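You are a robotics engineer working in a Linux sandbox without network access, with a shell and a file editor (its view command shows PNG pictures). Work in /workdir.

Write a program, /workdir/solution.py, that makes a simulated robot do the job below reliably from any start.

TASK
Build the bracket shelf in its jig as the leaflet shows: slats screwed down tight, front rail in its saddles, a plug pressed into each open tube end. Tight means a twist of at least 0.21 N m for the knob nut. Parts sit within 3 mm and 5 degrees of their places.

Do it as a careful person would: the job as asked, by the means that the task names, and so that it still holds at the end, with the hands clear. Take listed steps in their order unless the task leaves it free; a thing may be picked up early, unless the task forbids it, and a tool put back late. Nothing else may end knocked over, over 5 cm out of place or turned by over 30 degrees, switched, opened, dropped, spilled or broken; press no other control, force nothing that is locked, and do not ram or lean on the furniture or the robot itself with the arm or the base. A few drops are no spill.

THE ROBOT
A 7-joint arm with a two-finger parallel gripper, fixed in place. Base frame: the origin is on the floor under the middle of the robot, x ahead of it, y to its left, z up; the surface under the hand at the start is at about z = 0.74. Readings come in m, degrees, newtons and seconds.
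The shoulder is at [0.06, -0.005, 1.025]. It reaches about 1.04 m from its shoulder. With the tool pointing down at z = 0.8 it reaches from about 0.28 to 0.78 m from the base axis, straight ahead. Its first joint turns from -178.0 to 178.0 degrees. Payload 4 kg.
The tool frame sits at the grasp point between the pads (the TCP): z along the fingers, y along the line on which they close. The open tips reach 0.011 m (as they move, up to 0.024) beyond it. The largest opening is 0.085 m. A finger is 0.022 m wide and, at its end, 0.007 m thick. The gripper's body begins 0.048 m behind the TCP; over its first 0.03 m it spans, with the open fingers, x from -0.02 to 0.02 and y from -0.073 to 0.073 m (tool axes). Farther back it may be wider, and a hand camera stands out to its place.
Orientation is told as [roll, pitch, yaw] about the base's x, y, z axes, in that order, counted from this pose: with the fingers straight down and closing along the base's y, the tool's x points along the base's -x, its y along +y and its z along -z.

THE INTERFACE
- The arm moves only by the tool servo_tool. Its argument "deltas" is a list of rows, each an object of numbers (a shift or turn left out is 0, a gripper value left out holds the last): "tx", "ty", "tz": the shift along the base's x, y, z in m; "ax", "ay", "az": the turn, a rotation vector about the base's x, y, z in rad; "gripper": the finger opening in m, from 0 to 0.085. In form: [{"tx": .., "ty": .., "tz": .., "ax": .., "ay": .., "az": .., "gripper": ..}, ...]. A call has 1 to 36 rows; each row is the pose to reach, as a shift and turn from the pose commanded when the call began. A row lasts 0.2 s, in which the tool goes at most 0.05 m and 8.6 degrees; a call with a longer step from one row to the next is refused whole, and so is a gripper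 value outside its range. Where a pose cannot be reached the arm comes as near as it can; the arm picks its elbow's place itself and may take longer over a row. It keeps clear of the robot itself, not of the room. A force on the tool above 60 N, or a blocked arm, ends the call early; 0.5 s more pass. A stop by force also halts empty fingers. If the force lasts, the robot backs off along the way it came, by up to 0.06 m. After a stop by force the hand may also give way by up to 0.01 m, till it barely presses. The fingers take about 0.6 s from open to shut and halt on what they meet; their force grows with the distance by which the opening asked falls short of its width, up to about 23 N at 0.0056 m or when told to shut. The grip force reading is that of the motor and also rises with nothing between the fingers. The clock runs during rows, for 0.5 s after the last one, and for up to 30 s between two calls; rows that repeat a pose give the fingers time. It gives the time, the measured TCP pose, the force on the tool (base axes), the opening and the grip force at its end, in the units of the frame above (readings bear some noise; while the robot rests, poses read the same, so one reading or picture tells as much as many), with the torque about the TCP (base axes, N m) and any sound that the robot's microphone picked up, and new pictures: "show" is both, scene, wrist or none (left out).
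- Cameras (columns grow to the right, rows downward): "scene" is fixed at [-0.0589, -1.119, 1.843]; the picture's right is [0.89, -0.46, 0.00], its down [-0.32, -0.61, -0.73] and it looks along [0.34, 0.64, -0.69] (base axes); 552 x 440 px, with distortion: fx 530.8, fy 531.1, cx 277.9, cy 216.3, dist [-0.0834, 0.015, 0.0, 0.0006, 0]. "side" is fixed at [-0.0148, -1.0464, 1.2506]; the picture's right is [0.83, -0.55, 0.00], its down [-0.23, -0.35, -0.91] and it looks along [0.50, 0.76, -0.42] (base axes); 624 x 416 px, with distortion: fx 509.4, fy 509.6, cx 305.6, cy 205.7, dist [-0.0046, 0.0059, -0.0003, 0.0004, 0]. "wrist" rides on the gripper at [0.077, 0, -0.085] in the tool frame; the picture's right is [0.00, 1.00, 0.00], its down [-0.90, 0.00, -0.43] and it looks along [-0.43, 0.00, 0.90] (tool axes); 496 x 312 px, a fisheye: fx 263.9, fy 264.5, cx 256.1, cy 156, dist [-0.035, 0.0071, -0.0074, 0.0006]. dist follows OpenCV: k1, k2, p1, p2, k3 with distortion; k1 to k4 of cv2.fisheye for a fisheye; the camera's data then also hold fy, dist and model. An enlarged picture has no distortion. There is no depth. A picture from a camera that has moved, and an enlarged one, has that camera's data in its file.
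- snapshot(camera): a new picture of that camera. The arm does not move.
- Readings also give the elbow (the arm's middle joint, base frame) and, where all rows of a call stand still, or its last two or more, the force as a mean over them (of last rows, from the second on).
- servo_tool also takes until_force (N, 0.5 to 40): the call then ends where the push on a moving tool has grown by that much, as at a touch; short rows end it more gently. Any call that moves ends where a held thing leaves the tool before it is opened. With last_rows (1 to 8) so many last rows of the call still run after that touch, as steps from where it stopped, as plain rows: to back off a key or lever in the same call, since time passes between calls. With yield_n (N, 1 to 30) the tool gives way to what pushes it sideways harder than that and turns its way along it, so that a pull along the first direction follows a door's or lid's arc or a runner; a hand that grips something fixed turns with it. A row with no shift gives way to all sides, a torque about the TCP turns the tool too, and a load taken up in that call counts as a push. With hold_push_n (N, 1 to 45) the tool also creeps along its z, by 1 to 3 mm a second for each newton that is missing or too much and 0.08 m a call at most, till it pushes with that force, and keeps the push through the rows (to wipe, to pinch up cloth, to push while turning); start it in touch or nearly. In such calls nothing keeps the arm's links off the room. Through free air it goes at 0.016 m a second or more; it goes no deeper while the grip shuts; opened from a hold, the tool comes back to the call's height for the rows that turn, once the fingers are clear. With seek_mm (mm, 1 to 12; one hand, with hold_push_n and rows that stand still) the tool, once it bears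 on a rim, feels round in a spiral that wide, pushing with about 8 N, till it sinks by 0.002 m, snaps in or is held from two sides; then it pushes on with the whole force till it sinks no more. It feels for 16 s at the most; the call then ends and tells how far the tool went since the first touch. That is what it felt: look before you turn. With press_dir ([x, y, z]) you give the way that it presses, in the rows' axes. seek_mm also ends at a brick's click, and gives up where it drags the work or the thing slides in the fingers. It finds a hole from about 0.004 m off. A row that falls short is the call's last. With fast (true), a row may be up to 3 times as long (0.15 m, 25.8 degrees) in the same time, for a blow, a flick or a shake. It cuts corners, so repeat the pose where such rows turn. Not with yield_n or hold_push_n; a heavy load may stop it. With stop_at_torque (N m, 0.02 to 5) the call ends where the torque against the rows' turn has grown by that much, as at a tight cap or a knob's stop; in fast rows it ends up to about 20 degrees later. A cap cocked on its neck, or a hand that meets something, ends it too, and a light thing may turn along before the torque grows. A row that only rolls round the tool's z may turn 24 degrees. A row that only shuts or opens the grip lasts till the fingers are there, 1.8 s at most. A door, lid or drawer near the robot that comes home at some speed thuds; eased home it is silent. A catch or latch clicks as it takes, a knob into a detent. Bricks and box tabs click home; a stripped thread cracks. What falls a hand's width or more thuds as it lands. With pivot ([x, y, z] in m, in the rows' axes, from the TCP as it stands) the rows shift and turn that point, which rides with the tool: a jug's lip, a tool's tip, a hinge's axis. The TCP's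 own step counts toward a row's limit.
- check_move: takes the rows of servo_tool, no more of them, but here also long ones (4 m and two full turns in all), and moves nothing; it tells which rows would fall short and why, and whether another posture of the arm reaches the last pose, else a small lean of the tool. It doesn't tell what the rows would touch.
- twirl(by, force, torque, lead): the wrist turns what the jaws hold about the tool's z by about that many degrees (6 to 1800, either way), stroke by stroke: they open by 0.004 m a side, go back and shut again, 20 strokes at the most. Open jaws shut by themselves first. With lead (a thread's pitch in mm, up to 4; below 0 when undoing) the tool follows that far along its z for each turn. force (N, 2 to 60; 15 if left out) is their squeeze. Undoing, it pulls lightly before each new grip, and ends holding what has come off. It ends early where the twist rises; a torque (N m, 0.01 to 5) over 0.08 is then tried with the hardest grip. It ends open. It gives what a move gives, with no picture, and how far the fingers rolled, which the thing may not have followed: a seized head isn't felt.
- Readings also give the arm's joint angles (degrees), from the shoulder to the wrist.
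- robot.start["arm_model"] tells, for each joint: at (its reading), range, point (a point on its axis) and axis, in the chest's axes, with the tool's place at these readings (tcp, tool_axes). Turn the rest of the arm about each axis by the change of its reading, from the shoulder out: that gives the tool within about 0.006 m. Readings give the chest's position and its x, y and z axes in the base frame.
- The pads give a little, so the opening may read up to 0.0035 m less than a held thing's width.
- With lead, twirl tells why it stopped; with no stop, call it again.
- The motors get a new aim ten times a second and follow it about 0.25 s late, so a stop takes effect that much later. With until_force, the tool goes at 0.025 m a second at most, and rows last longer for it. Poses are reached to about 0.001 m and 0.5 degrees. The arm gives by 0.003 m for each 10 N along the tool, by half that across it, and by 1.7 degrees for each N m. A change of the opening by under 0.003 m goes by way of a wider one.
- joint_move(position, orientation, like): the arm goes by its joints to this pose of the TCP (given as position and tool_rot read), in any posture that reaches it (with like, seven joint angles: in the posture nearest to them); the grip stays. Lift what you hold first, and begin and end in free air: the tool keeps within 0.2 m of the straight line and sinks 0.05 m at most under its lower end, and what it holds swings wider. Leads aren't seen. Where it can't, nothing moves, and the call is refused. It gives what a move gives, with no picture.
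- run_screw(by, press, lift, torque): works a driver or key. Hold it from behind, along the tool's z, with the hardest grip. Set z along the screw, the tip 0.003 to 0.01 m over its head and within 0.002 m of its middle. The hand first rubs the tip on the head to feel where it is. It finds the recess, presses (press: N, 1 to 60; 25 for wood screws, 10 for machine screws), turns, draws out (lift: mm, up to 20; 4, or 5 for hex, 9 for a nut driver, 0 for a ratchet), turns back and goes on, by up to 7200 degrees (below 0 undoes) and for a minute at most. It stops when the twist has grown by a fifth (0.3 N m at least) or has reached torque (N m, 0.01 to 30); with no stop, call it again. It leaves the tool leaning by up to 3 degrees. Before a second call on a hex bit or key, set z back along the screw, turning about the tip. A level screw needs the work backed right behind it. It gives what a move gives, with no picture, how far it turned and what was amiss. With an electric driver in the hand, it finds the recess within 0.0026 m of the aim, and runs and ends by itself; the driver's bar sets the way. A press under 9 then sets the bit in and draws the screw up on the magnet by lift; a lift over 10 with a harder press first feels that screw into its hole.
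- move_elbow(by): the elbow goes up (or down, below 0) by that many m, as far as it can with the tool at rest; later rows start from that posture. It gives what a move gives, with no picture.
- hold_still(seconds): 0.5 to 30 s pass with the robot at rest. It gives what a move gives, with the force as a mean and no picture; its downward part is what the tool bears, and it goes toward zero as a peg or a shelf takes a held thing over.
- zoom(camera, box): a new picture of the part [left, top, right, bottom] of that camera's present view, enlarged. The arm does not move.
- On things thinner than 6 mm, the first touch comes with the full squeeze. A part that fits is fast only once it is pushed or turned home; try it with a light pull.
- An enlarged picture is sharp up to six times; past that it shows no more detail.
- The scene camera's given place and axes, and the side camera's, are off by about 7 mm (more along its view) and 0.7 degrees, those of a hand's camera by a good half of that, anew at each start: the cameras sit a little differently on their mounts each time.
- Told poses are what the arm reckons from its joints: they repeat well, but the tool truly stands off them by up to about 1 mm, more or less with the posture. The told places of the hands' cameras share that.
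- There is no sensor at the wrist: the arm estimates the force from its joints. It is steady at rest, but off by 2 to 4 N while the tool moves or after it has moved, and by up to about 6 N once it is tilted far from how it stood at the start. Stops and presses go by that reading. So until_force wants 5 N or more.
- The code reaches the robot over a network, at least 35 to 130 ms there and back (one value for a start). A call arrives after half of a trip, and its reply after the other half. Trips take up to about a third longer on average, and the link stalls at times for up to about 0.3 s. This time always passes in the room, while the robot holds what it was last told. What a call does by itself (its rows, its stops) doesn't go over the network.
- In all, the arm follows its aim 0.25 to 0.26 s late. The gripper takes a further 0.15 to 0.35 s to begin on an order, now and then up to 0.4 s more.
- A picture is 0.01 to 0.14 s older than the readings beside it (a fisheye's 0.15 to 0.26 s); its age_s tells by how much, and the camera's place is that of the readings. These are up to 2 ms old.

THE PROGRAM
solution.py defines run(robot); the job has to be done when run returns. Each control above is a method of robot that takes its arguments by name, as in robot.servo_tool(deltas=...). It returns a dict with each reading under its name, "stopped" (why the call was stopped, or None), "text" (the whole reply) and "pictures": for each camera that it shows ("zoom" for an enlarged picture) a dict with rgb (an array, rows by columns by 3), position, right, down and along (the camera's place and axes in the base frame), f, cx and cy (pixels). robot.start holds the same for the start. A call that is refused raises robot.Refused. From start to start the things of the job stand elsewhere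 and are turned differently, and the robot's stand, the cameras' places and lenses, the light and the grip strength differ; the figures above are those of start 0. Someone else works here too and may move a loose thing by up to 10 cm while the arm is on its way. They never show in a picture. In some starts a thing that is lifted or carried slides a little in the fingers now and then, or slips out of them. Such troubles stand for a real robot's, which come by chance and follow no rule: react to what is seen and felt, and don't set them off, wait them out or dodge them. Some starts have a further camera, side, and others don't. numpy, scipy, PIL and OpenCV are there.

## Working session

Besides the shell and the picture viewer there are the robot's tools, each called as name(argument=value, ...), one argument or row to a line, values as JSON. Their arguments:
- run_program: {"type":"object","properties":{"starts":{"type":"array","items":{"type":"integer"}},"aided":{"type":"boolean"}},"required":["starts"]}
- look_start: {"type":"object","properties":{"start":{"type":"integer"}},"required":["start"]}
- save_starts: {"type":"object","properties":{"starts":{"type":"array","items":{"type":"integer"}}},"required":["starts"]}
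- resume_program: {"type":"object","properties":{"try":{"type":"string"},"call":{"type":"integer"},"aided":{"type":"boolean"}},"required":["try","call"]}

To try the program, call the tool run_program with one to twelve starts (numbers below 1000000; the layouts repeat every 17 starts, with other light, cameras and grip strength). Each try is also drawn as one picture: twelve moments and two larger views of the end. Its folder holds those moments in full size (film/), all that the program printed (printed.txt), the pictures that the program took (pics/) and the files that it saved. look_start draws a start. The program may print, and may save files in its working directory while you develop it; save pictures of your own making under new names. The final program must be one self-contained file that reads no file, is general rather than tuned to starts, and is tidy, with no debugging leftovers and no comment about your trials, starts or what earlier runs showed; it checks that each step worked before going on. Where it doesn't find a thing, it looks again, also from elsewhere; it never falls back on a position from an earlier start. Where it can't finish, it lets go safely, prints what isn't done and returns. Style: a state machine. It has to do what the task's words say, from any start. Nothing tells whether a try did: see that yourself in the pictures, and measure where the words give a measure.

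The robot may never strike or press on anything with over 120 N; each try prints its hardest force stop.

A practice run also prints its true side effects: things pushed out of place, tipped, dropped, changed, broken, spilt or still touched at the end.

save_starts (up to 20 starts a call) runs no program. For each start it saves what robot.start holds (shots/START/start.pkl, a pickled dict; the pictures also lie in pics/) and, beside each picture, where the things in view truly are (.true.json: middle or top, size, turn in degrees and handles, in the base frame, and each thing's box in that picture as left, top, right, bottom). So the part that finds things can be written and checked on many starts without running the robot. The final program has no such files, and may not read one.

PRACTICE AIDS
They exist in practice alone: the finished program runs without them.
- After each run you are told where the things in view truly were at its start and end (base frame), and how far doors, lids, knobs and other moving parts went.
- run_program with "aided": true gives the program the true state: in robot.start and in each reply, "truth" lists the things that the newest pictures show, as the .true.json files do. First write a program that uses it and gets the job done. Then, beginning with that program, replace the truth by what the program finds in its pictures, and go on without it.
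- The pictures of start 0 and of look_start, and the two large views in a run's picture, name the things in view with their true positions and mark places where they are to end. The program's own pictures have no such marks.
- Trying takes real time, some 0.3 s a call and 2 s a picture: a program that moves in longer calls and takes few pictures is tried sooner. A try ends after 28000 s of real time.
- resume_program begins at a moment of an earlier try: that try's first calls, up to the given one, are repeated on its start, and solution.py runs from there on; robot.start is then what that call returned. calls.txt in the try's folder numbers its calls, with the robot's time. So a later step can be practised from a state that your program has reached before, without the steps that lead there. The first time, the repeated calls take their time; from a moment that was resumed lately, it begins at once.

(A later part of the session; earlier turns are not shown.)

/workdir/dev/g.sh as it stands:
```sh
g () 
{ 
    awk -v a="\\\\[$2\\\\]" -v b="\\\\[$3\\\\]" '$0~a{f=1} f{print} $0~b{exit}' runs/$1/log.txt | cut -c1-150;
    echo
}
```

```bash
cd /workdir; . dev/g.sh; g 040_start1 250 266; g 040_start14 456 474
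```

```text
  [250] servo 3  t=382.9 p=[167.4 -326.1 954.5] F=[-1.7 2.0 -1.5] w=25.0 
  [251] servo 2  t=383.9 p=[166.7 -326.5 953.5] F=[-0.6 1.4 -1.7] w=25.0 
  [252] servo 7 {'until_force': 6} t=385.9 p=[179.1 -339.1 952.7] F=[-1.4 3.9 -1.1] w=25.0 
  [253] servo 2  t=386.9 p=[180.7 -340.9 952.9] F=[-5.2 7.5 2.0] w=25.0 heard: snap
  [254] servo 1  t=387.7 p=[180.7 -340.9 952.9] F=[-1.0 2.2 -2.3] w=25.0 
  [255] servo 1  t=388.9 p=[180.5 -341.1 952.8] F=[0.0 0.4 -1.6] w=40.6 heard: pop
  [256] servo 4  t=390.3 p=[179.7 -340.9 1002.8] F=[0.0 -0.8 -1.8] w=40.6 
  [257] servo 1  t=391.1 p=[179.6 -340.8 1002.4] F=[0.3 -0.5 -1.9] w=40.6 
  fit PLUG [-2.87 -1.12 -0.37 -0.07  0.    0.26] 0.93
  offset plug in the right arm [-2.9 -1.1 -0.4]
  [259] joint   t=394.4 p=[201.6 -310.1 1107.0] F=[-2.0 0.0 -1.9] w=40.6 
  [260] servo 1  t=395.2 p=[201.5 -310.2 1106.8] F=[-2.1 -0.2 -1.7] w=40.6 
  [262] joint   t=399.0 p=[200.2 -326.8 1077.0] F=[-0.9 1.1 -1.5] w=40.6 
  [263] joint   t=402.5 p=[196.0 -342.8 1052.3] F=[0.5 -0.1 -1.7] w=40.6 
  [264] joint   t=406.1 p=[188.8 -359.2 1034.2] F=[-1.6 0.1 -0.6] w=40.6 
  [265] servo 1  t=406.9 p=[188.7 -359.2 1034.1] F=[-1.5 0.3 -0.6] w=40.6 
  offset plug in the right arm [inf inf inf]
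== RECOVER
STATE r266 call 266 t 406.9
  [269] servo 3  t=408.6 p=[188.7 -358.7 1074.6] F=[-0.7 0.2 -1.8] w=40.6 
  [270] servo 1  t=409.4 p=[188.7 -358.8 1074.4] F=[-1.2 -0.1 -1.5] w=40.6 
  fit BRACKET [-0.02  0.97 -1.47  0.28 -0.67  0.03] 0.85
  offset right bracket [-0.1  1.  -0.6]
  [272] servo 1  t=411.2 p=[188.7 -358.8 1074.3] F=[-1.3 -0.4 -1.5] w=85.1 
  [273] joint   t=415.0 p=[252.1 -341.2 1046.8] F=[-0.5 0.7 -1.6] w=85.1 
  [274] joint   t=418.8 p=[315.1 -316.8 1053.0] F=[-0.6 -0.2 0.1] w=85.1 
  [275] servo 1  t=419.6 p=[314.9 -316.9 1053.2] F=[-0.8 0.0 0.1] w=85.1 
  [277] joint   t=422.8 p=[232.0 -485.5 1039.4] F=[-1.7 0.8 -1.5] w=85.1 
  [278] joint   t=425.8 p=[92.4 -641.5 1030.2] F=[-1.6 1.1 -0.3] w=85.1 
  [279] servo 1  t=426.6 p=[92.5 -641.5 1030.2] F=[-1.7 1.1 -0.7] w=85.1 
  [281] joint   t=428.5 p=[233.6 -557.5 1030.7] F=[-0.4 0.0 -2.4] w=85.1 
  [282] servo 1  t=429.3 p=[233.3 -557.1 1030.9] F=[-0.5 -0.2 -2.7] w=85.1 
  [284] joint   t=431.3 p=[367.5 -400.8 1031.4] F=[-1.1 0.6 -2.3] w=85.1 
  [285] servo 1  t=432.1 p=[367.2 -401.3 1031.5] F=[-1.4 0.5 -2.1] w=85.1 
  [287] joint   t=434.4 p=[211.4 -323.4 1031.1] F=[-2.4 -1.1 -1.5] w=85.1 
  [288] servo 1  t=435.2 p=[211.8 -323.5 1030.9] F=[-2.7 -0.9 -1.8] w=85.1 
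  [290] joint   t=437.9 p=[352.8 -319.3 1041.1] F=[-2.4 0.1 -2.1] w=85.1 
  [291] servo 1  t=438.7 p=[352.7 -319.3 1041.2] F=[-2.1 0.1 -2.3] w=85.1 
  [293] joint   t=442.6 p=[676.5 -54.8 1030.1] F=[0.0 1.1 -2.7] w=85.1 
  [294] servo 1  t=443.4 p=[676.3 -55.3 1030.0] F=[-0.4 1.0 -2.6] w=85.1 
  [296] joint   t=445.5 p=[549.0 -211.5 1030.9] F=[0.7 0.4 -1.2] w=85.1 
  [297] servo 1  t=446.3 p=[549.1 -211.5 1030.7] F=[0.9 0.9 -1.3] w=85.1 
  [299] joint   t=448.6 p=[406.1 -384.7 1031.0] F=[0.8 0.2 -3.6] w=85.1 
  [300] servo 1  t=449.4 p=[406.2 -384.6 1031.1] F=[0.3 0.4 -3.1] w=85.1 
  [302] joint   t=452.7 p=[786.6 -258.3 1068.7] F=[0.1 0.8 -3.0] w=85.1 
  [303] servo 1  t=453.5 p=[786.3 -258.3 1068.4] F=[0.3 0.8 -3.4] w=85.1 
  [305] joint   t=455.7 p=[618.9 -408.0 1069.1] F=[-0.5 1.1 -1.1] w=85.1 
  [306] servo 1  t=456.5 p=[619.3 -407.9 1068.9] F=[-0.5 1.5 -1.0] w=85.1 
  [308] joint   t=460.1 p=[561.8 -268.4 1074.8] F=[-0.1 0.0 -4.0] w=85.1 
  [309] joint   t=463.5 p=[499.5 -168.6 1071.0] F=[-0.1 -1.2 -3.0] w=85.1 
  [310] servo 1  t=464.3 p=[499.5 -168.7 1070.8] F=[0.1 -1.3 -3.0] w=85.1 
  [312] joint   t=467.6 p=[383.4 -288.3 1198.7] F=[-1.4 0.3 -2.3] w=85.1 
  [313] servo 1  t=468.4 p=[383.7 -288.1 1198.6] F=[-1.4 0.1 -1.5] w=85.1 
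  [315] joint   t=471.6 p=[367.2 -324.9 1143.9] F=[0.4 1.0 -2.4] w=85.1 
  [316] joint   t=474.7 p=[340.4 -368.4 1107.1] F=[0.2 -0.2 -0.6] w=85.1 
  [317] joint   t=477.7 p=[287.1 -430.9 1056.9] F=[1.2 0.4 -2.8] w=85.1 
  [318] joint   t=480.7 p=[166.7 -502.0 1071.5] F=[1.5 1.8 -2.6] w=85.1 
  [319] servo 1  t=481.5 p=[167.0 -501.9 1071.3] F=[1.5 2.0 -2.7] w=85.1 
  [321] joint   t=485.2 p=[122.0 -759.2 1099.2] F=[-0.5 1.6 0.2] w=85.1 
  [322] servo 1  t=486.0 p=[121.8 -759.0 1098.7] F=[-0.6 1.8 -0.2] w=85.1 
  share slat 3 0.99
  share slat 3 0.97
  share rail 3 0.9
  share knob 3 0.99
  share knob 3 0.99
  share knob 3 0.99
  share plug 3 0.8
  share plug 3 0.83
  share knob 3 0.99
  share plug 3 0.5
STATE 5c323 call 323 t 486.0
== next 5 cpu 27 wall 668
  [324] servo 1  t=487.6 p=[121.8 -758.8 1098.7] F=[-0.4 1.3 -0.1] w=85.1 
  fit PLUG [ 0.  0.  0.  0.  0. -0.] 0.0
  offset plug in the right arm [inf inf inf]
  [326] joint   t=491.8 p=[233.6 -340.4 1107.1] F=[-0.6 0.7 -0.9] w=85.1 
  [327] servo 1  t=492.6 p=[233.5 -340.8 1106.8] F=[-1.0 0.8 -0.6] w=85.1 
  [329] joint   t=496.6 p=[127.3 -334.3 1006.4] F=[0.1 0.2 -0.1] w=85.1 
  [330] servo 1  t=497.4 p=[127.2 -334.5 1006.5] F=[-0.1 0.1 -0.3] w=85.1 
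  offset plug in the right arm [inf inf inf]
== RECOVER
STATE r331 call 331 t 497.4
  [333] servo 1  t=498.6 p=[127.2 -334.5 1006.5] F=[-0.1 0.3 -0.3] w=85.1 
  fit BRACKET [ 0.54  0.15 -1.27  0.18 -0.81 -0.05] 0.84
  offset right bracket [ 0.5  0.2 -0.2]
  [335] servo 1  t=499.6 p=[127.2 -334.5 1006.5] F=[0.0 0.6 -0.2] w=85.1 
  [336] joint   t=501.2 p=[130.2 -329.2 1079.8] F=[-1.0 0.4 -1.6] w=85.1 
  [337] joint   t=504.0 p=[199.7 -250.6 1031.0] F=[-1.1 0.5 -1.7] w=85.1 
  [338] joint   t=506.8 p=[319.0 -299.5 1122.3] F=[-2.7 -0.9 -2.1] w=85.1 
  [339] joint   t=508.3 p=[315.1 -316.6 1053.2] F=[-1.5 0.3 -0.4] w=85.1 
  [340] servo 1  t=509.1 p=[315.0 -316.6 1053.2] F=[-1.2 0.5 -0.5] w=85.1 
  [342] joint   t=512.0 p=[289.8 -416.1 1066.3] F=[-0.7 0.5 -3.0] w=85.1 
  [343] joint   t=514.8 p=[234.2 -517.6 1093.6] F=[-1.2 1.8 -2.0] w=85.1 
  [344] joint   t=517.6 p=[154.3 -616.1 1059.3] F=[-1.0 0.1 -2.5] w=85.1 
  [345] joint   t=520.4 p=[69.3 -693.0 1030.2] F=[-1.2 -0.2 -0.5] w=85.1 
  [346] servo 1  t=521.2 p=[69.3 -692.9 1030.3] F=[-1.5 0.0 -0.4] w=85.1 
  [348] joint   t=523.6 p=[252.7 -565.2 1030.8] F=[-2.3 -1.0 -2.5] w=85.1 
  [349] servo 1  t=524.4 p=[252.7 -565.3 1030.3] F=[-2.2 -1.1 -2.7] w=85.1 
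  [351] joint   t=528.8 p=[367.6 -400.5 1031.7] F=[-1.1 -0.3 -1.8] w=85.1 
  [352] servo 1  t=529.5 p=[367.7 -400.6 1031.4] F=[-0.8 0.0 -1.9] w=85.1 
  [354] joint   t=531.9 p=[211.2 -323.6 1031.3] F=[0.2 0.7 -1.7] w=85.1 
  [355] servo 1  t=532.6 p=[211.5 -323.7 1031.0] F=[-0.2 1.2 -1.6] w=85.1 
  [357] joint   t=535.4 p=[352.6 -319.7 1041.2] F=[-0.3 0.2 -0.9] w=85.1 
  [358] servo 1  t=536.2 p=[352.5 -319.6 1041.2] F=[0.3 0.0 -0.7] w=85.1 
  [360] joint   t=540.0 p=[676.3 -54.7 1029.8] F=[-1.5 0.4 -1.8] w=85.1 
  [361] servo 1  t=540.8 p=[676.3 -55.2 1030.3] F=[-0.8 -0.1 -1.6] w=85.1 
  [363] joint   t=543.0 p=[549.0 -211.2 1030.6] F=[0.9 -1.0 -1.6] w=85.1 
  [364] servo 1  t=543.8 p=[548.8 -211.3 1030.6] F=[0.4 -0.9 -1.2] w=85.1 
  [366] joint   t=546.0 p=[405.0 -384.7 1031.3] F=[-2.1 -0.5 -0.9] w=85.1 
  [367] servo 1  t=546.8 p=[405.9 -384.4 1031.4] F=[-2.1 -0.6 -1.4] w=85.1 
  [369] joint   t=550.2 p=[786.7 -257.8 1067.9] F=[-0.6 1.0 -2.5] w=85.1 
  [370] servo 1  t=551.0 p=[786.3 -258.1 1068.1] F=[-0.1 1.1 -2.5] w=85.1 
  [372] joint   t=553.2 p=[618.9 -408.2 1068.3] F=[-1.0 0.6 -2.6] w=85.1 
  [373] servo 1  t=554.0 p=[619.4 -407.9 1068.0] F=[-1.4 -0.2 -2.9] w=85.1 
  [375] joint   t=557.5 p=[562.0 -268.2 1075.2] F=[-0.2 0.4 -2.2] w=85.1 
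  [376] joint   t=561.0 p=[499.6 -167.9 1070.8] F=[-2.0 -1.8 -0.3] w=85.1 
  [377] servo 1  t=561.8 p=[499.7 -168.0 1070.5] F=[-2.0 -2.3 -0.2] w=85.1 
  [379] joint   t=565.1 p=[383.7 -288.9 1199.4] F=[-0.4 -0.2 -1.6] w=85.1 
  [380] servo 1  t=565.9 p=[383.9 -288.8 1199.2] F=[-0.2 -0.1 -1.4] w=85.1 
  [382] joint   t=569.1 p=[366.2 -325.6 1144.1] F=[-0.4 1.0 0.0] w=85.1 
  [383] joint   t=572.2 p=[338.4 -369.5 1108.3] F=[-1.3 -1.0 -3.0] w=85.1 
  [384] joint   t=575.2 p=[286.9 -431.2 1058.4] F=[1.9 0.5 -1.5] w=85.1 
  [385] joint   t=578.2 p=[167.3 -501.7 1071.2] F=[3.5 -0.1 -1.9] w=85.1 
  [386] servo 1  t=579.0 p=[167.4 -501.7 1071.0] F=[3.3 -0.4 -2.3] w=85.1 
  [388] joint   t=582.6 p=[121.3 -758.5 1099.1] F=[0.3 0.9 -1.6] w=85.1 
  [389] servo 1  t=583.4 p=[121.8 -759.5 1098.6] F=[-0.2 1.1 -1.3] w=85.1 
  share slat 3 0.99
  share slat 3 0.98
  share rail 3 0.89
  share knob 3 0.98
  share knob 3 0.98
  share knob 3 0.98
  share plug 3 0.82
  share plug 3 0.7
  share knob 3 0.97
  share plug 3 0.54
STATE 5c390 call 390 t 583.4
== next 5 cpu 31 wall 797
  [391] servo 1  t=585.0 p=[121.7 -759.5 1098.7] F=[-0.4 1.4 -1.1] w=85.1 
  fit PLUG [ 0.  0.  0.  0.  0. -0.] 0.0
  offset plug in the right arm [inf inf inf]
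  [393] joint   t=589.1 p=[234.0 -340.7 1107.2] F=[0.1 0.2 -2.5] w=85.1 
  [394] servo 1  t=589.9 p=[234.0 -341.1 1106.9] F=[-0.2 0.2 -2.3] w=85.1 
  [396] joint   t=593.8 p=[126.7 -334.1 1006.4] F=[2.0 1.1 -1.9] w=85.1 
  [397] servo 1  t=594.7 p=[126.9 -334.1 1006.5] F=[2.0 1.0 -2.1] w=85.1 
  offset plug in the right arm [inf inf inf]
== RECOVER
STATE r398 call 398 t 594.7
  [400] servo 1  t=595.9 p=[126.9 -334.1 1006.5] F=[2.0 0.9 -1.9] w=85.1 
  fit BRACKET [ 0.64  0.04 -1.09  0.21 -0.84 -0.07] 0.82
  offset right bracket [ 0.6  0.1 -0. ]
  [402] servo 1  t=596.8 p=[126.9 -334.1 1006.5] F=[2.2 1.0 -2.0] w=85.1 
  [403] joint   t=598.4 p=[130.6 -329.2 1080.3] F=[-1.0 0.5 -2.4] w=85.1 
  [404] joint   t=601.2 p=[198.6 -251.4 1031.9] F=[-1.1 0.2 -2.3] w=85.1 
  [405] joint   t=604.0 p=[318.8 -299.5 1121.7] F=[-1.3 -0.1 -1.1] w=85.1 
  [406] joint   t=605.5 p=[314.8 -317.2 1053.5] F=[-1.0 0.2 -1.4] w=85.1 
  [407] servo 1  t=606.4 p=[314.8 -317.2 1053.8] F=[-0.5 0.5 -1.0] w=85.1 
  [409] joint   t=609.3 p=[289.6 -415.9 1067.9] F=[0.5 0.8 -2.8] w=85.1 
  [410] joint   t=612.1 p=[234.3 -517.9 1095.0] F=[0.2 1.1 -0.9] w=85.1 
  [411] joint   t=614.9 p=[154.6 -616.4 1059.6] F=[-1.2 1.9 -2.1] w=85.1 
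  [412] joint   t=617.7 p=[69.1 -693.0 1030.2] F=[-0.2 1.4 -1.4] w=85.1 
  [413] servo 1  t=618.5 p=[69.4 -692.8 1030.8] F=[-0.2 1.3 -1.4] w=85.1 
  [415] joint   t=620.7 p=[253.6 -564.7 1031.2] F=[-0.2 -0.2 -2.2] w=85.1 
  [416] servo 1  t=621.5 p=[253.2 -565.1 1030.8] F=[-0.1 -0.3 -2.6] w=85.1 
  [418] joint   t=625.9 p=[367.2 -400.9 1031.1] F=[-1.0 0.2 -2.9] w=85.1 
  [419] servo 1  t=626.7 p=[367.1 -401.1 1030.9] F=[-1.0 -0.1 -3.0] w=85.1 
  [421] joint   t=629.0 p=[210.6 -323.6 1031.5] F=[0.8 -0.2 -1.0] w=85.1 
  [422] servo 1  t=629.8 p=[211.1 -323.8 1031.3] F=[0.0 0.1 -1.2] w=85.1 
  [424] joint   t=632.5 p=[352.9 -319.0 1041.2] F=[-0.9 -0.2 -1.7] w=85.1 
  [425] servo 1  t=633.3 p=[352.7 -319.3 1041.1] F=[-0.7 -0.5 -1.6] w=85.1 
  [427] joint   t=637.2 p=[676.0 -54.7 1030.5] F=[0.7 -1.2 -1.1] w=85.1 
  [428] servo 1  t=638.0 p=[675.7 -55.0 1030.6] F=[0.6 -0.9 -1.1] w=85.1 
  [430] joint   t=640.1 p=[549.1 -212.0 1030.2] F=[0.5 1.0 -2.9] w=85.1 
  [431] servo 1  t=640.9 p=[549.5 -211.7 1030.0] F=[0.6 0.7 -2.5] w=85.1 
  [433] joint   t=643.1 p=[405.8 -385.5 1031.3] F=[1.7 -0.9 -2.4] w=85.1 
  [434] servo 1  t=643.9 p=[406.3 -385.2 1031.3] F=[1.4 -0.6 -3.0] w=85.1 
  [436] joint   t=647.3 p=[786.3 -258.4 1068.7] F=[0.6 0.9 -0.6] w=85.1 
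  [437] servo 1  t=648.1 p=[786.3 -258.4 1068.7] F=[0.6 1.1 -0.7] w=85.1 
  [439] joint   t=650.3 p=[619.6 -408.2 1068.6] F=[0.3 -0.2 -3.7] w=85.1 
  [440] servo 1  t=651.1 p=[619.7 -408.5 1068.6] F=[0.8 0.4 -3.3] w=85.1 
  [442] joint   t=654.6 p=[561.7 -268.1 1075.3] F=[-1.4 0.0 0.2] w=85.1 
  [443] joint   t=658.0 p=[500.1 -167.3 1070.3] F=[-2.1 1.8 -0.9] w=85.1 
  [444] servo 1  t=658.8 p=[499.8 -168.1 1070.8] F=[-2.8 1.4 -0.8] w=85.1 
  [446] joint   t=662.2 p=[383.0 -288.4 1198.8] F=[-2.8 -0.3 -2.5] w=85.1 
  [447] servo 1  t=663.0 p=[383.2 -288.4 1198.8] F=[-3.0 -0.4 -2.3] w=85.1 
  [449] joint   t=666.2 p=[366.3 -325.0 1144.3] F=[-1.7 -0.2 -1.7] w=85.1 
  [450] joint   t=669.3 p=[338.4 -368.3 1108.6] F=[0.8 -0.6 -2.9] w=85.1 
  [451] joint   t=672.3 p=[286.1 -431.1 1058.9] F=[-0.2 1.4 -2.1] w=85.1 
  [452] joint   t=675.3 p=[167.1 -501.9 1071.0] F=[2.3 1.6 -2.6] w=85.1 
  [453] servo 1  t=676.1 p=[167.1 -501.9 1070.9] F=[2.1 1.5 -2.4] w=85.1 
  [455] joint   t=679.8 p=[122.0 -759.3 1098.5] F=[-0.8 0.3 -0.3] w=85.1 
  [456] servo 1  t=680.6 p=[121.8 -758.9 1098.8] F=[-1.2 0.5 -0.5] w=85.1 
  share slat 3 1.0
  share slat 3 0.95
  share rail 3 0.9
  share knob 3 0.99
  share knob 3 0.99
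  share knob 3 0.99
  share plug 3 0.74
  share plug 3 0.83
  share knob 3 0.98
  share plug 3 0.54
STATE 5c457 call 457 t 680.6
== next 5 cpu 34 wall 917
  [458] servo 1  t=682.1 p=[121.8 -758.9 1098.8] F=[-1.0 0.5 -0.2] w=85.1 
  fit PLUG [ 0.  0.  0.  0.  0. -0.] 0.0
  offset plug in the right arm [inf inf inf]
  [460] joint   t=686.1 p=[233.3 -340.6 1106.2] F=[-0.9 0.6 -0.5] w=85.1 
  [461] servo 1  t=686.9 p=[233.4 -340.8 1106.2] F=[-1.0 0.3 -0.8] w=85.1 
  [463] joint   t=690.8 p=[127.0 -333.9 1006.3] F=[1.6 0.4 -1.6] w=85.1 
  [464] servo 1  t=691.6 p=[127.3 -333.8 1006.4] F=[1.1 0.8 -1.7] w=85.1 
  offset plug in the right arm [inf inf inf]
== RECOVER
STATE r465 call 465 t 691.6

  [456] joint   t=739.8 p=[569.4 -125.0 818.3] F=[-0.5 0.8 0.8] w=42.1 
  [457] servo 1  t=740.6 p=[569.6 -125.3 818.6] F=[-0.2 0.9 0.7] w=42.1 
  fit PLUG [-1.47 -1.02 -0.13 -0.   -0.   -0.77] 0.55
  share plug 1 0.89
  [459] servo 1  t=741.6 p=[568.5 -128.1 803.2] F=[0.6 0.6 0.5] w=42.1 
  [460] servo 7 {'until_force': 10} t=743.6 p=[567.7 -135.7 768.8] F=[1.1 1.0 0.8] w=42.1 
  [461] servo 1  t=745.4 p=[567.7 -135.6 769.1] F=[0.7 1.4 0.7] w=24.8 
  [462] servo 5  t=747.0 p=[568.5 -135.2 819.8] F=[0.8 1.0 0.2] w=24.8 
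  [463] joint   t=751.5 p=[491.6 -96.8 798.7] F=[0.7 0.9 -0.2] w=24.8 
  [464] joint   t=754.8 p=[410.9 -64.7 787.2] F=[2.1 0.1 0.3] w=24.8 
  [465] joint   t=758.8 p=[359.9 -154.4 990.8] F=[0.6 0.7 -0.5] w=24.8 
  [466] servo 1  t=759.7 p=[360.0 -154.3 990.4] F=[0.7 0.6 -0.3] w=24.8 
  fit PLUG [-0.02 -0.08  0.05 -0.01 -0.59 -0.41] 0.75
  fit PLUG [-2.4   0.23  2.43 -0.01 -2.11  0.05] 0.79
  fit PLUG [-2.7   0.25  2.76 -0.01  5.34  0.02] 0.78
  fit PLUG [-2.76  0.25  0.74  0.02 -4.35  0.12] 0.8
  fit PLUG [-2.61  0.25 -2.14 -0.02 -2.42 -0.02] 0.79
  fit PLUG [-3.31  0.25 -2.05 -0.01  5.22  0.01] 0.78
  fit PLUG [-2.42  0.25 -2.32  0.01 -3.83 -0.09] 0.92
  fit RAIL [-0.96 -3.36 -0.23 -0.    0.    0.  ] 0.8
  [468] servo 1  t=760.9 p=[348.0 -164.9 980.4] F=[0.8 0.7 1.1] w=24.8 
  [469] servo 2  t=761.9 p=[340.8 -171.3 980.9] F=[0.9 1.1 0.6] w=24.8 
  [470] servo 2  t=762.9 p=[340.9 -173.0 980.7] F=[0.3 1.1 0.1] w=24.8 
  [471] servo 9  t=765.4 p=[327.6 -185.1 981.5] F=[1.2 1.7 0.1] w=24.8 
  [472] servo 4  t=766.8 p=[328.0 -185.3 974.7] F=[1.0 0.9 0.8] w=24.8 
  [473] servo 1  t=767.6 p=[327.9 -185.3 974.7] F=[0.9 0.9 0.8] w=24.8 
== RECOVER
STATE r473 call 473 t 767.6
  [476] servo 9 {'until_force': 15} t=770.4 p=[356.7 -157.3 974.8] F=[0.2 0.1 0.4] w=24.8 
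  [477] joint   t=773.1 p=[409.3 -116.3 822.2] F=[1.0 0.5 0.9] w=24.8 
  [478] servo 4  t=774.5 p=[409.0 -116.0 797.4] F=[0.7 0.4 0.9] w=24.8 
< truncated lines 248-265 >
...p=[161.0 -556.3 1030.3] F=[0.2 0.5 0.7] w=85.3 
  [498] servo 1  t=811.5 p=[161.1 -556.3 1029.5] F=[0.6 0.9 0.7] w=85.3 
  [500] joint   t=813.6 p=[295.7 -400.3 1031.9] F=[0.3 0.3 1.1] w=85.3 
  [501] servo 1  t=814.4 p=[295.8 -400.6 1031.2] F=[0.2 0.9 1.2] w=85.3 
  [503] joint   t=816.7 p=[139.0 -323.3 1030.9] F=[0.0 0.2 0.8] w=85.3 
  [504] servo 1  t=817.5 p=[139.4 -323.5 1030.7] F=[-0.1 0.2 1.0] w=85.3 
  [506] joint   t=821.5 p=[297.5 -355.1 1049.8] F=[0.6 1.5 0.9] w=85.3 
  [507] servo 1  t=822.4 p=[297.6 -355.0 1049.8] F=[0.7 1.4 0.8] w=85.3 
  [509] joint   t=825.5 p=[604.9 -55.7 1031.6] F=[1.0 0.0 1.3] w=85.3 
  [510] servo 1  t=826.3 p=[604.8 -55.8 1031.6] F=[1.4 0.1 1.4] w=85.3 
  [512] joint   t=828.7 p=[477.3 -211.3 1031.7] F=[0.8 1.6 0.2] w=85.3 
  [513] servo 1  t=829.6 p=[477.4 -211.3 1031.7] F=[0.7 1.4 0.5] w=85.3 
  [515] joint   t=832.0 p=[333.7 -385.4 1031.3] F=[0.8 0.7 0.5] w=85.3 
  [516] servo 1  t=832.8 p=[334.2 -385.0 1031.7] F=[1.0 0.6 0.9] w=85.3 
  [518] joint   t=836.3 p=[713.5 -306.5 1069.2] F=[-0.2 1.4 0.7] w=85.3 
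  [519] servo 1  t=837.9 p=[714.0 -305.6 1069.4] F=[0.1 0.9 0.9] w=85.3 
  [521] joint   t=840.1 p=[523.5 -448.9 1069.1] F=[0.8 1.5 1.6] w=85.3 
  [522] servo 1  t=840.9 p=[523.4 -449.1 1069.5] F=[0.6 1.4 1.5] w=85.3 
  [524] joint   t=844.3 p=[516.6 -309.2 1071.7] F=[0.6 0.6 0.2] w=85.3 
  [525] joint   t=847.5 p=[465.2 -226.6 1097.4] F=[1.3 1.8 0.8] w=85.3 
  [526] joint   t=850.6 p=[428.9 -194.0 1048.9] F=[1.2 -0.4 0.8] w=85.3 
  [527] joint   t=853.7 p=[427.7 -168.5 1072.0] F=[0.2 0.7 1.8] w=85.3 
  [528] servo 1  t=854.5 p=[427.7 -168.5 1071.7] F=[0.2 0.7 1.7] w=85.3 
  [530] joint   t=858.6 p=[311.0 -288.7 1198.9] F=[0.7 0.9 0.5] w=85.3 
  [531] servo 1  t=859.6 p=[311.1 -288.6 1198.8] F=[0.8 0.8 0.4] w=85.3 
  [533] joint   t=862.9 p=[316.1 -323.3 1159.0] F=[0.7 1.1 1.7] w=85.3 
  [534] joint   t=865.9 p=[300.8 -370.9 1122.6] F=[0.5 0.6 0.6] w=85.3 
  [535] joint   t=868.9 p=[241.0 -439.8 1070.4] F=[0.1 0.7 0.0] w=85.3 
  [536] joint   t=871.8 p=[94.8 -501.8 1069.9] F=[-0.6 1.7 0.8] w=85.3 
  [537] servo 1  t=872.6 p=[94.6 -501.8 1070.1] F=[-0.8 1.9 1.0] w=85.3 
  [539] joint   t=876.3 p=[48.8 -758.9 1097.7] F=[0.1 0.8 0.9] w=85.3 
  [540] servo 1  t=877.1 p=[48.8 -758.7 1097.9] F=[0.0 0.8 0.6] w=85.3 
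  share plug 3 0.75
  share plug 3 0.57
STATE 13c541 call 541 t 877.1
== next 13 cpu 48 wall 1324
  [542] servo 1  t=878.9 p=[48.7 -758.7 1097.8] F=[0.4 0.5 0.7] w=42.4 
  [543] joint   t=880.5 p=[59.2 -710.8 1297.9] F=[-0.4 1.2 0.9] w=42.4 
  [544] joint   t=883.8 p=[431.1 -526.5 1118.0] F=[-0.1 1.2 2.0] w=42.4 
  [545] joint   t=887.0 p=[437.9 -145.9 925.0] F=[0.6 0.9 -0.1] w=42.4 
  [546] joint   t=888.5 p=[401.2 -124.3 818.3] F=[0.7 1.1 0.1] w=42.4 
  [547] servo 1  t=889.4 p=[401.2 -124.3 818.5] F=[0.6 0.9 0.1] w=42.4 
  fit PLUG [ 1.21 -1.2  -0.09 -0.    0.    0.73] 0.55
  share plug 1 0.83
  [549] servo 1  t=890.4 p=[402.3 -122.6 803.8] F=[0.6 1.9 0.4] w=42.4 
  [550] servo 7 {'until_force': 10} t=892.4 p=[408.1 -117.8 769.1] F=[-0.2 1.3 0.8] w=42.4 
  [551] servo 1  t=894.4 p=[408.1 -117.8 769.3] F=[-0.1 1.4 0.3] w=24.8 
  [552] servo 5  t=896.0 p=[407.9 -117.2 819.7] F=[1.0 1.1 -1.0] w=24.8 
  [553] joint   t=898.8 p=[359.9 -154.8 991.4] F=[2.0 0.7 1.0] w=24.8 
  [554] servo 1  t=899.7 p=[360.1 -154.5 991.1] F=[2.0 0.7 1.3] w=24.8 
  fit PLUG [-0.03 -0.14  0.09 -0.01 -0.54 -0.46] 0.72
  fit PLUG [-3.33  0.25 -0.93  0.02  3.55 -0.01] 0.49
  fit PLUG [-3.13  0.26 -1.3   0.08 -0.54 -0.19] 0.51
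  fit PLUG [-3.52  0.24 -1.07  0.02  2.82 -0.18] 0.78
  fit PLUG [-2.85  0.25 -1.9  -0.01 -1.98 -0.05] 0.77
  fit PLUG [-3.53  0.25 -1.82 -0.02  5.48  0.04] 0.75
  fit PLUG [-2.59  0.26 -3.37 -0.01 -5.62  0.18] 0.71
  fit RAIL [-0.63  0.2   0.   -0.    0.    0.  ] 0.25
== RECOVER
STATE r555 call 555 t 899.7
  [557] servo 8 {'until_force': 15} t=902.5 p=[359.5 -154.2 1030.8] F=[1.0 0.6 -0.6] w=24.8 
  [558] joint   t=905.5 p=[404.5 -110.2 796.2] F=[0.9 0.2 -0.3] w=24.8 
  [559] joint   t=907.0 p=[406.9 -119.8 819.8] F=[0.7 -0.4 0.4] w=24.8 
  [560] servo 4  t=908.4 p=[406.5 -119.1 794.3] F=[0.5 1.2 0.1] w=24.8 
  [561] servo 8 {'until_force': 6} t=910.9 p=[407.2 -118.9 769.2] F=[1.2 1.0 0.3] w=24.8 stopped in row 8: the force on the tool changed by as much as
  [562] servo 1  t=912.1 p=[407.2 -118.9 769.2] F=[1.2 1.1 -0.4] w=40.8 
  [563] servo 4  t=913.5 p=[398.5 -126.8 818.3] F=[0.7 0.7 -0.3] w=40.8 
  [564] servo 6  t=915.5 p=[455.6 -70.9 825.8] F=[1.7 1.0 -0.5] w=40.8 
  [565] joint   t=918.0 p=[387.1 -220.0 1077.5] F=[0.2 0.3 0.3] w=40.8 
  [566] joint   t=920.5 p=[214.6 -288.6 1095.4] F=[0.3 1.0 1.5] w=40.8 
  [567] servo 1  t=921.3 p=[214.5 -288.6 1095.6] F=[0.1 1.0 1.6] w=40.8 
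  fit RAIL [-0.68 -0.99 -0.74 -0.12  1.54  0.39] 0.78
  offset front rail [-0.7 -1.  -0.7]
  [569] servo 1  t=922.7 p=[214.5 -288.6 1095.5] F=[-0.4 1.4 1.2] w=85.3 
  [570] joint   t=926.6 p=[221.4 -302.4 1076.8] F=[0.4 1.7 0.5] w=85.3 
  [571] joint   t=930.4 p=[231.2 -311.0 1059.1] F=[0.9 0.9 0.5] w=85.3 
  [572] joint   t=934.2 p=[242.6 -316.9 1052.8] F=[0.6 1.2 0.5] w=85.3 
  [573] servo 1  t=935.1 p=[242.6 -316.9 1052.8] F=[0.6 1.3 0.4] w=85.3 
  [575] joint   t=938.6 p=[167.5 -491.6 1059.3] F=[1.2 0.7 0.7] w=85.3 
  [576] joint   t=941.9 p=[20.3 -641.0 1028.3] F=[1.5 1.5 0.4] w=85.3 
  [577] servo 1  t=942.7 p=[20.3 -640.9 1028.8] F=[1.4 1.5 0.2] w=85.3 
  [579] joint   t=944.4 p=[161.3 -556.6 1030.7] F=[0.5 0.4 0.4] w=85.3 
  [580] servo 1  t=945.2 p=[160.9 -556.9 1030.4] F=[0.8 0.7 0.2] w=85.3 
  [582] joint   t=947.3 p=[295.5 -400.3 1031.4] F=[0.0 0.3 1.3] w=85.3 
  [583] servo 1  t=948.1 p=[295.6 -400.9 1031.3] F=[-0.2 0.6 1.2] w=85.3 
  [585] joint   t=950.3 p=[139.1 -323.1 1030.6] F=[1.2 1.5 1.5] w=85.3 
  [586] servo 1  t=951.1 p=[139.5 -323.2 1030.4] F=[0.9 1.7 1.4] w=85.3 
  [588] joint   t=955.4 p=[297.6 -355.0 1050.2] F=[0.6 2.3 1.0] w=85.3 
  [589] servo 1  t=956.2 p=[297.2 -355.1 1050.4] F=[0.8 2.0 0.7] w=85.3 
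  [591] joint   t=959.3 p=[603.9 -55.2 1031.4] F=[0.5 1.4 -0.2] w=85.3 
  [592] servo 1  t=960.2 p=[604.2 -55.9 1031.3] F=[0.3 1.1 -0.1] w=85.3 
  [594] joint   t=962.6 p=[468.0 -232.0 1031.3] F=[0.3 0.6 0.1] w=85.3 
  [595] servo 1  t=963.4 p=[468.7 -231.5 1031.3] F=[0.2 1.2 0.1] w=85.3 
  [597] joint   t=966.6 p=[408.1 -316.0 1029.4] F=[1.3 1.6 -0.4] w=85.3 
  [598] joint   t=969.5 p=[333.8 -384.8 1031.3] F=[0.7 1.3 0.1] w=85.3 
  [599] servo 1  t=970.3 p=[333.8 -384.8 1031.2] F=[0.6 1.1 0.2] w=85.3 
  [601] joint   t=972.9 p=[714.9 -305.8 1069.8] F=[0.8 1.2 0.4] w=85.3 
  [602] servo 1  t=973.7 p=[714.5 -305.9 1069.8] F=[0.8 0.7 0.6] w=85.3 
  [604] joint   t=976.0 p=[523.7 -449.1 1069.3] F=[0.1 0.3 0.5] w=85.3 
  [605] servo 1  t=976.8 p=[523.8 -449.2 1069.3] F=[-0.6 0.0 0.4] w=85.3 
  [607] joint   t=980.2 p=[517.4 -308.7 1071.2] F=[0.2 1.1 0.7] w=85.3 
  [608] joint   t=983.4 p=[466.3 -226.2 1098.0] F=[1.0 0.3 0.5] w=85.3 
  [609] joint   t=986.5 p=[428.9 -193.5 1048.5] F=[1.4 1.2 0.7] w=85.3 
  [610] joint   t=989.6 p=[427.8 -168.2 1071.0] F=[-1.0 -0.2 1.8] w=85.3 
  [611] servo 1  t=990.4 p=[427.7 -168.2 1070.9] F=[-1.0 -0.1 2.0] w=85.3 
  [613] joint   t=994.5 p=[310.6 -288.5 1198.7] F=[-0.3 0.8 0.6] w=85.3 
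  [614] servo 1  t=995.3 p=[310.8 -288.4 1198.5] F=[-0.3 0.6 0.7] w=85.3 
  [616] joint   t=998.5 p=[316.7 -322.2 1158.8] F=[1.1 1.7 1.0] w=85.3 
  [617] joint   t=1001.5 p=[300.6 -370.3 1122.5] F=[0.5 1.3 -0.4] w=85.3 
  [618] joint   t=1004.5 p=[241.3 -439.8 1070.1] F=[0.1 1.3 -0.1] w=85.3 
  [619] joint   t=1007.4 p=[94.5 -501.5 1070.1] F=[-1.1 1.0 0.1] w=85.3 
  [620] servo 1  t=1008.4 p=[94.8 -501.5 1070.4] F=[-0.8 0.7 -0.2] w=85.3 
  [622] joint   t=1012.1 p=[49.4 -758.7 1097.1] F=[0.6 0.7 -0.1] w=85.3 
  [623] servo 1  t=1012.9 p=[49.3 -758.6 1097.5] F=[0.5 0.6 -0.1] w=85.3 
  share plug 3 0.68
  share plug 3 0.6
STATE 13c624 call 624 t 1012.9
== next 13 cpu 52 wall 1495
  [625] servo 1  t=1015.0 p=[49.3 -758.6 1097.5] F=[0.5 0.3 0.0] w=42.4 
  [626] joint   t=1017.0 p=[159.9 -799.1 1135.0] F=[-0.2 1.3 1.3] w=42.4 
  [627] joint   t=1020.5 p=[628.7 -315.0 942.6] F=[0.3 0.9 0.5] w=42.4 
  [628] joint   t=1023.0 p=[399.7 -125.4 818.9] F=[-0.2 0.4 0.3] w=42.4 
  [629] servo 1  t=1023.8 p=[400.2 -125.2 819.0] F=[0.1 1.5 0.5] w=42.4 
  fit PLUG [ 0.35 -0.86 -0.17  0.   -0.    0.34] 0.52
  share plug 1 0.83
  [631] servo 1  t=1024.8 p=[402.1 -124.0 803.4] F=[0.4 2.2 1.0] w=42.4 
  [632] servo 8 {'until_force': 10} t=1027.1 p=[406.9 -118.6 769.4] F=[1.0 1.3 0.2] w=42.4 
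  [633] servo 1  t=1029.2 p=[406.9 -118.6 769.4] F=[0.8 1.1 0.2] w=24.8 
  [634] servo 5  t=1030.8 p=[407.3 -118.2 819.6] F=[0.8 0.6 0.1] w=24.8 
  [635] joint   t=1033.7 p=[359.6 -154.8 990.8] F=[1.0 1.3 0.6] w=24.8 
  [636] servo 1  t=1034.5 p=[359.8 -154.5 990.4] F=[0.9 1.4 0.8] w=24.8 
  fit PLUG [-0.26 -0.15  0.07 -0.08 -0.63 -0.24] 0.73
  fit PLUG [-3.22  0.28 -0.15 -0.06 -1.64  0.13] 0.56
  fit PLUG [-3.26  0.27 -1.52  0.05 -1.03 -0.16] 0.5
  fit PLUG [-2.91  0.28  0.72 -0.05 -4.09  0.38] 0.78
  fit PLUG [-2.94  0.28 -2.04 -0.07 -2.23  0.11] 0.77
  fit PLUG [-3.65  0.28 -1.93 -0.07  5.4   0.09] 0.78
  fit PLUG [-2.05  0.28 -2.25 -0.07 -9.63  0.2 ] 0.78
  fit RAIL [-0.18  0.28  0.01 -0.    0.    0.  ] 0.24
== RECOVER
STATE r637 call 637 t 1034.5
  [639] servo 9 {'until_force': 15} t=1037.5 p=[359.4 -154.2 1031.3] F=[0.4 1.0 -0.2] w=24.8 
  [640] joint   t=1040.8 p=[407.1 -118.8 819.5] F=[0.7 0.6 0.0] w=24.8 
  [641] servo 4  t=1042.3 p=[406.7 -118.7 794.5] F=[0.7 1.7 0.1] w=24.8 
  [642] servo 8 {'until_force': 6} t=1044.7 p=[406.4 -119.2 769.3] F=[0.8 1.3 1.6] w=24.8 stopped in row 8: the force on the tool changed by as much a
  [643] servo 1  t=1045.9 p=[406.4 -119.2 769.3] F=[0.9 1.2 0.8] w=40.8 
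  [644] servo 4  t=1047.4 p=[398.3 -127.0 817.6] F=[1.1 0.7 -0.3] w=40.8 
  [645] servo 6  t=1049.3 p=[455.0 -71.0 825.6] F=[0.3 1.1 0.3] w=40.8 
  [646] joint   t=1052.0 p=[385.3 -221.8 1076.7] F=[0.6 1.0 0.8] w=40.8 
  [647] joint   t=1054.4 p=[214.2 -288.6 1096.3] F=[1.3 1.4 0.8] w=40.8 
  [648] servo 1  t=1055.2 p=[214.5 -288.6 1096.2] F=[1.0 1.4 0.3] w=40.8 
  fit RAIL [-0.82 -0.87 -0.8  -0.13  1.52  0.39] 0.78
  offset front rail [-0.8 -0.9 -0.8]
  [650] servo 1  t=1056.8 p=[214.5 -288.6 1096.2] F=[1.0 1.5 0.1] w=84.8 
  [651] joint   t=1060.8 p=[222.4 -301.4 1076.3] F=[0.6 1.3 0.4] w=84.8 
  [652] joint   t=1064.6 p=[231.6 -310.9 1059.5] F=[0.7 1.5 0.8] w=84.8 
  [653] joint   t=1068.4 p=[243.3 -317.0 1053.1] F=[0.7 1.1 0.5] w=84.8 
  [654] servo 1  t=1069.3 p=[243.3 -316.9 1053.1] F=[0.9 1.2 0.7] w=84.8 
  [656] joint   t=1072.8 p=[167.5 -490.8 1058.9] F=[1.2 0.8 1.4] w=84.8 
  [657] joint   t=1076.0 p=[19.2 -640.8 1028.4] F=[1.3 0.4 0.5] w=84.8 
  [658] servo 1  t=1076.8 p=[20.4 -640.6 1029.8] F=[0.8 0.6 0.4] w=84.8 
  [660] joint   t=1078.6 p=[161.1 -556.2 1029.9] F=[0.4 1.3 0.3] w=84.8 
  [661] servo 1  t=1079.4 p=[161.0 -556.7 1030.1] F=[0.8 1.8 0.4] w=84.8 
  [663] joint   t=1081.5 p=[296.1 -399.8 1031.8] F=[0.5 0.2 0.4] w=84.8 
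  [664] servo 1  t=1082.3 p=[295.2 -401.2 1032.0] F=[0.7 -0.2 -0.4] w=84.8 
  [666] joint   t=1084.5 p=[139.5 -323.2 1030.9] F=[1.4 0.6 0.8] w=84.8 
  [667] servo 1  t=1085.3 p=[139.8 -323.4 1030.7] F=[1.6 0.8 0.6] w=84.8 
  [669] joint   t=1089.3 p=[297.8 -354.8 1049.9] F=[0.4 0.2 0.8] w=84.8 
  [670] servo 1  t=1090.2 p=[297.5 -354.9 1049.9] F=[0.8 0.5 0.7] w=84.8 
  [672] joint   t=1093.3 p=[605.0 -54.9 1031.7] F=[0.2 0.4 -0.7] w=84.8 
  [673] servo 1  t=1094.1 p=[604.6 -55.4 1031.6] F=[0.2 0.7 -0.8] w=84.8 
  [675] joint   t=1096.6 p=[476.6 -212.1 1031.7] F=[0.8 1.1 0.8] w=84.8 
  [676] servo 1  t=1097.4 p=[476.9 -211.9 1031.7] F=[0.4 1.0 0.6] w=84.8 
  [678] joint   t=1099.9 p=[333.6 -385.4 1031.5] F=[-0.7 1.3 0.5] w=84.8 
  [679] servo 1  t=1100.7 p=[334.0 -385.1 1031.6] F=[-0.6 1.6 0.5] w=84.8 
  [681] joint   t=1103.5 p=[714.8 -305.6 1069.6] F=[0.0 1.2 0.5] w=84.8 
  [682] servo 1  t=1104.3 p=[714.3 -305.9 1069.4] F=[0.0 1.5 0.6] w=84.8 
  [684] joint   t=1106.7 p=[523.7 -449.8 1069.2] F=[-0.2 1.5 0.4] w=84.8 
  [685] servo 1  t=1107.5 p=[523.7 -449.8 1069.2] F=[0.1 1.4 0.5] w=84.8 
  [687] joint   t=1110.9 p=[516.5 -308.7 1071.2] F=[-0.5 0.7 0.0] w=84.8 
  [688] joint   t=1114.0 p=[465.9 -225.8 1097.4] F=[0.0 1.0 0.1] w=84.8 
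  [689] joint   t=1117.1 p=[428.8 -193.6 1048.8] F=[0.1 0.6 0.3] w=84.8 
  [690] joint   t=1120.2 p=[428.0 -168.3 1071.5] F=[1.0 0.5 0.8] w=84.8 
  [691] servo 1  t=1121.1 p=[427.9 -168.4 1071.6] F=[1.0 0.4 0.8] w=84.8 
  [693] joint   t=1125.2 p=[311.0 -288.7 1199.1] F=[1.7 0.5 1.2] w=84.8 
  [694] servo 1  t=1126.0 p=[311.3 -288.6 1198.8] F=[1.4 0.5 1.2] w=84.8 
  [696] joint   t=1129.2 p=[316.4 -322.6 1159.2] F=[0.8 1.2 1.6] w=84.8 
  [697] joint   t=1132.2 p=[300.3 -371.0 1122.9] F=[0.5 1.1 0.9] w=84.8 
  [698] joint   t=1135.2 p=[241.4 -439.8 1070.5] F=[-0.2 1.4 -0.7] w=84.8 
  [699] joint   t=1138.1 p=[94.8 -501.4 1069.9] F=[-0.3 1.0 0.7] w=84.8 
  [700] servo 1  t=1139.0 p=[94.8 -501.3 1069.8] F=[-0.3 1.3 0.7] w=84.8 
  [702] joint   t=1142.6 p=[48.9 -758.5 1097.9] F=[-0.2 1.5 0.4] w=84.8 
  [703] servo 1  t=1143.4 p=[49.1 -758.7 1097.3] F=[-0.2 1.6 0.6] w=84.8 
  share plug 3 0.72
  share plug 3 0.61
STATE 13c704 call 704 t 1143.4
== next 13 cpu 55 wall 1684
  [705] servo 1  t=1145.5 p=[49.1 -758.6 1097.4] F=[-0.2 1.6 0.7] w=42.1 
  [706] joint   t=1149.0 p=[445.8 -693.7 1188.4] F=[-0.9 1.0 0.6] w=42.1 
  [707] joint   t=1151.6 p=[588.5 -412.9 975.4] F=[-0.1 0.3 -0.1] w=42.1 
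  [708] joint   t=1154.2 p=[472.1 -86.1 828.9] F=[0.7 1.1 -0.3] w=42.1 
  [709] joint   t=1156.7 p=[399.7 -124.3 818.4] F=[0.0 1.1 -0.8] w=42.1 
  [710] servo 1  t=1157.5 p=[399.9 -124.4 818.6] F=[0.2 1.2 -0.5] w=42.1 
  fit PLUG [ 0.85 -1.35 -0.22  0.    0.    0.66] 0.57
  share plug 1 0.83
  [712] servo 1  t=1158.5 p=[401.6 -124.2 803.3] F=[-0.4 1.3 0.1] w=42.1 
  [713] servo 7 {'until_force': 10} t=1160.5 p=[406.7 -118.6 769.1] F=[-0.2 0.7 1.3] w=42.1 
  [714] servo 1  t=1162.3 p=[406.7 -118.7 769.3] F=[-0.4 0.6 1.3] w=24.8 
  [715] servo 5  t=1163.9 p=[406.7 -118.5 819.7] F=[1.4 0.2 -0.9] w=24.8 
  [716] joint   t=1166.9 p=[360.3 -154.4 990.8] F=[1.1 0.1 0.2] w=24.8 
  [717] servo 1  t=1167.8 p=[360.3 -154.4 990.8] F=[1.1 0.0 0.1] w=24.8 
  fit PLUG [-0.42  0.02  0.15  0.02 -0.95 -0.4 ] 0.8
  fit RAIL [-0.52  0.24  0.   -0.    0.    0.  ] 0.25
== RECOVER
STATE r718 call 718 t 1167.8
  [720] servo 9 {'until_force': 15} t=1170.5 p=[359.8 -153.9 1030.8] F=[1.0 0.3 0.2] w=24.8 
  [721] joint   t=1173.9 p=[406.9 -118.4 818.9] F=[0.6 1.9 0.2] w=24.8 
  [722] servo 4  t=1175.3 p=[406.7 -118.6 793.8] F=[0.4 1.2 0.1] w=24.8 
  [723] servo 8 {'until_force': 6} t=1177.8 p=[407.1 -118.7 769.4] F=[0.2 1.3 1.2] w=24.8 stopped in row 8: the force on the tool changed by as much a
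  [724] servo 1  t=1179.0 p=[407.1 -118.7 769.4] F=[0.3 1.3 0.4] w=40.8 
  [725] servo 4  t=1180.4 p=[399.2 -126.6 818.5] F=[0.8 1.4 -0.7] w=40.8 
  [726] servo 6  t=1182.4 p=[454.7 -70.4 825.9] F=[0.5 1.7 0.5] w=40.8 
```

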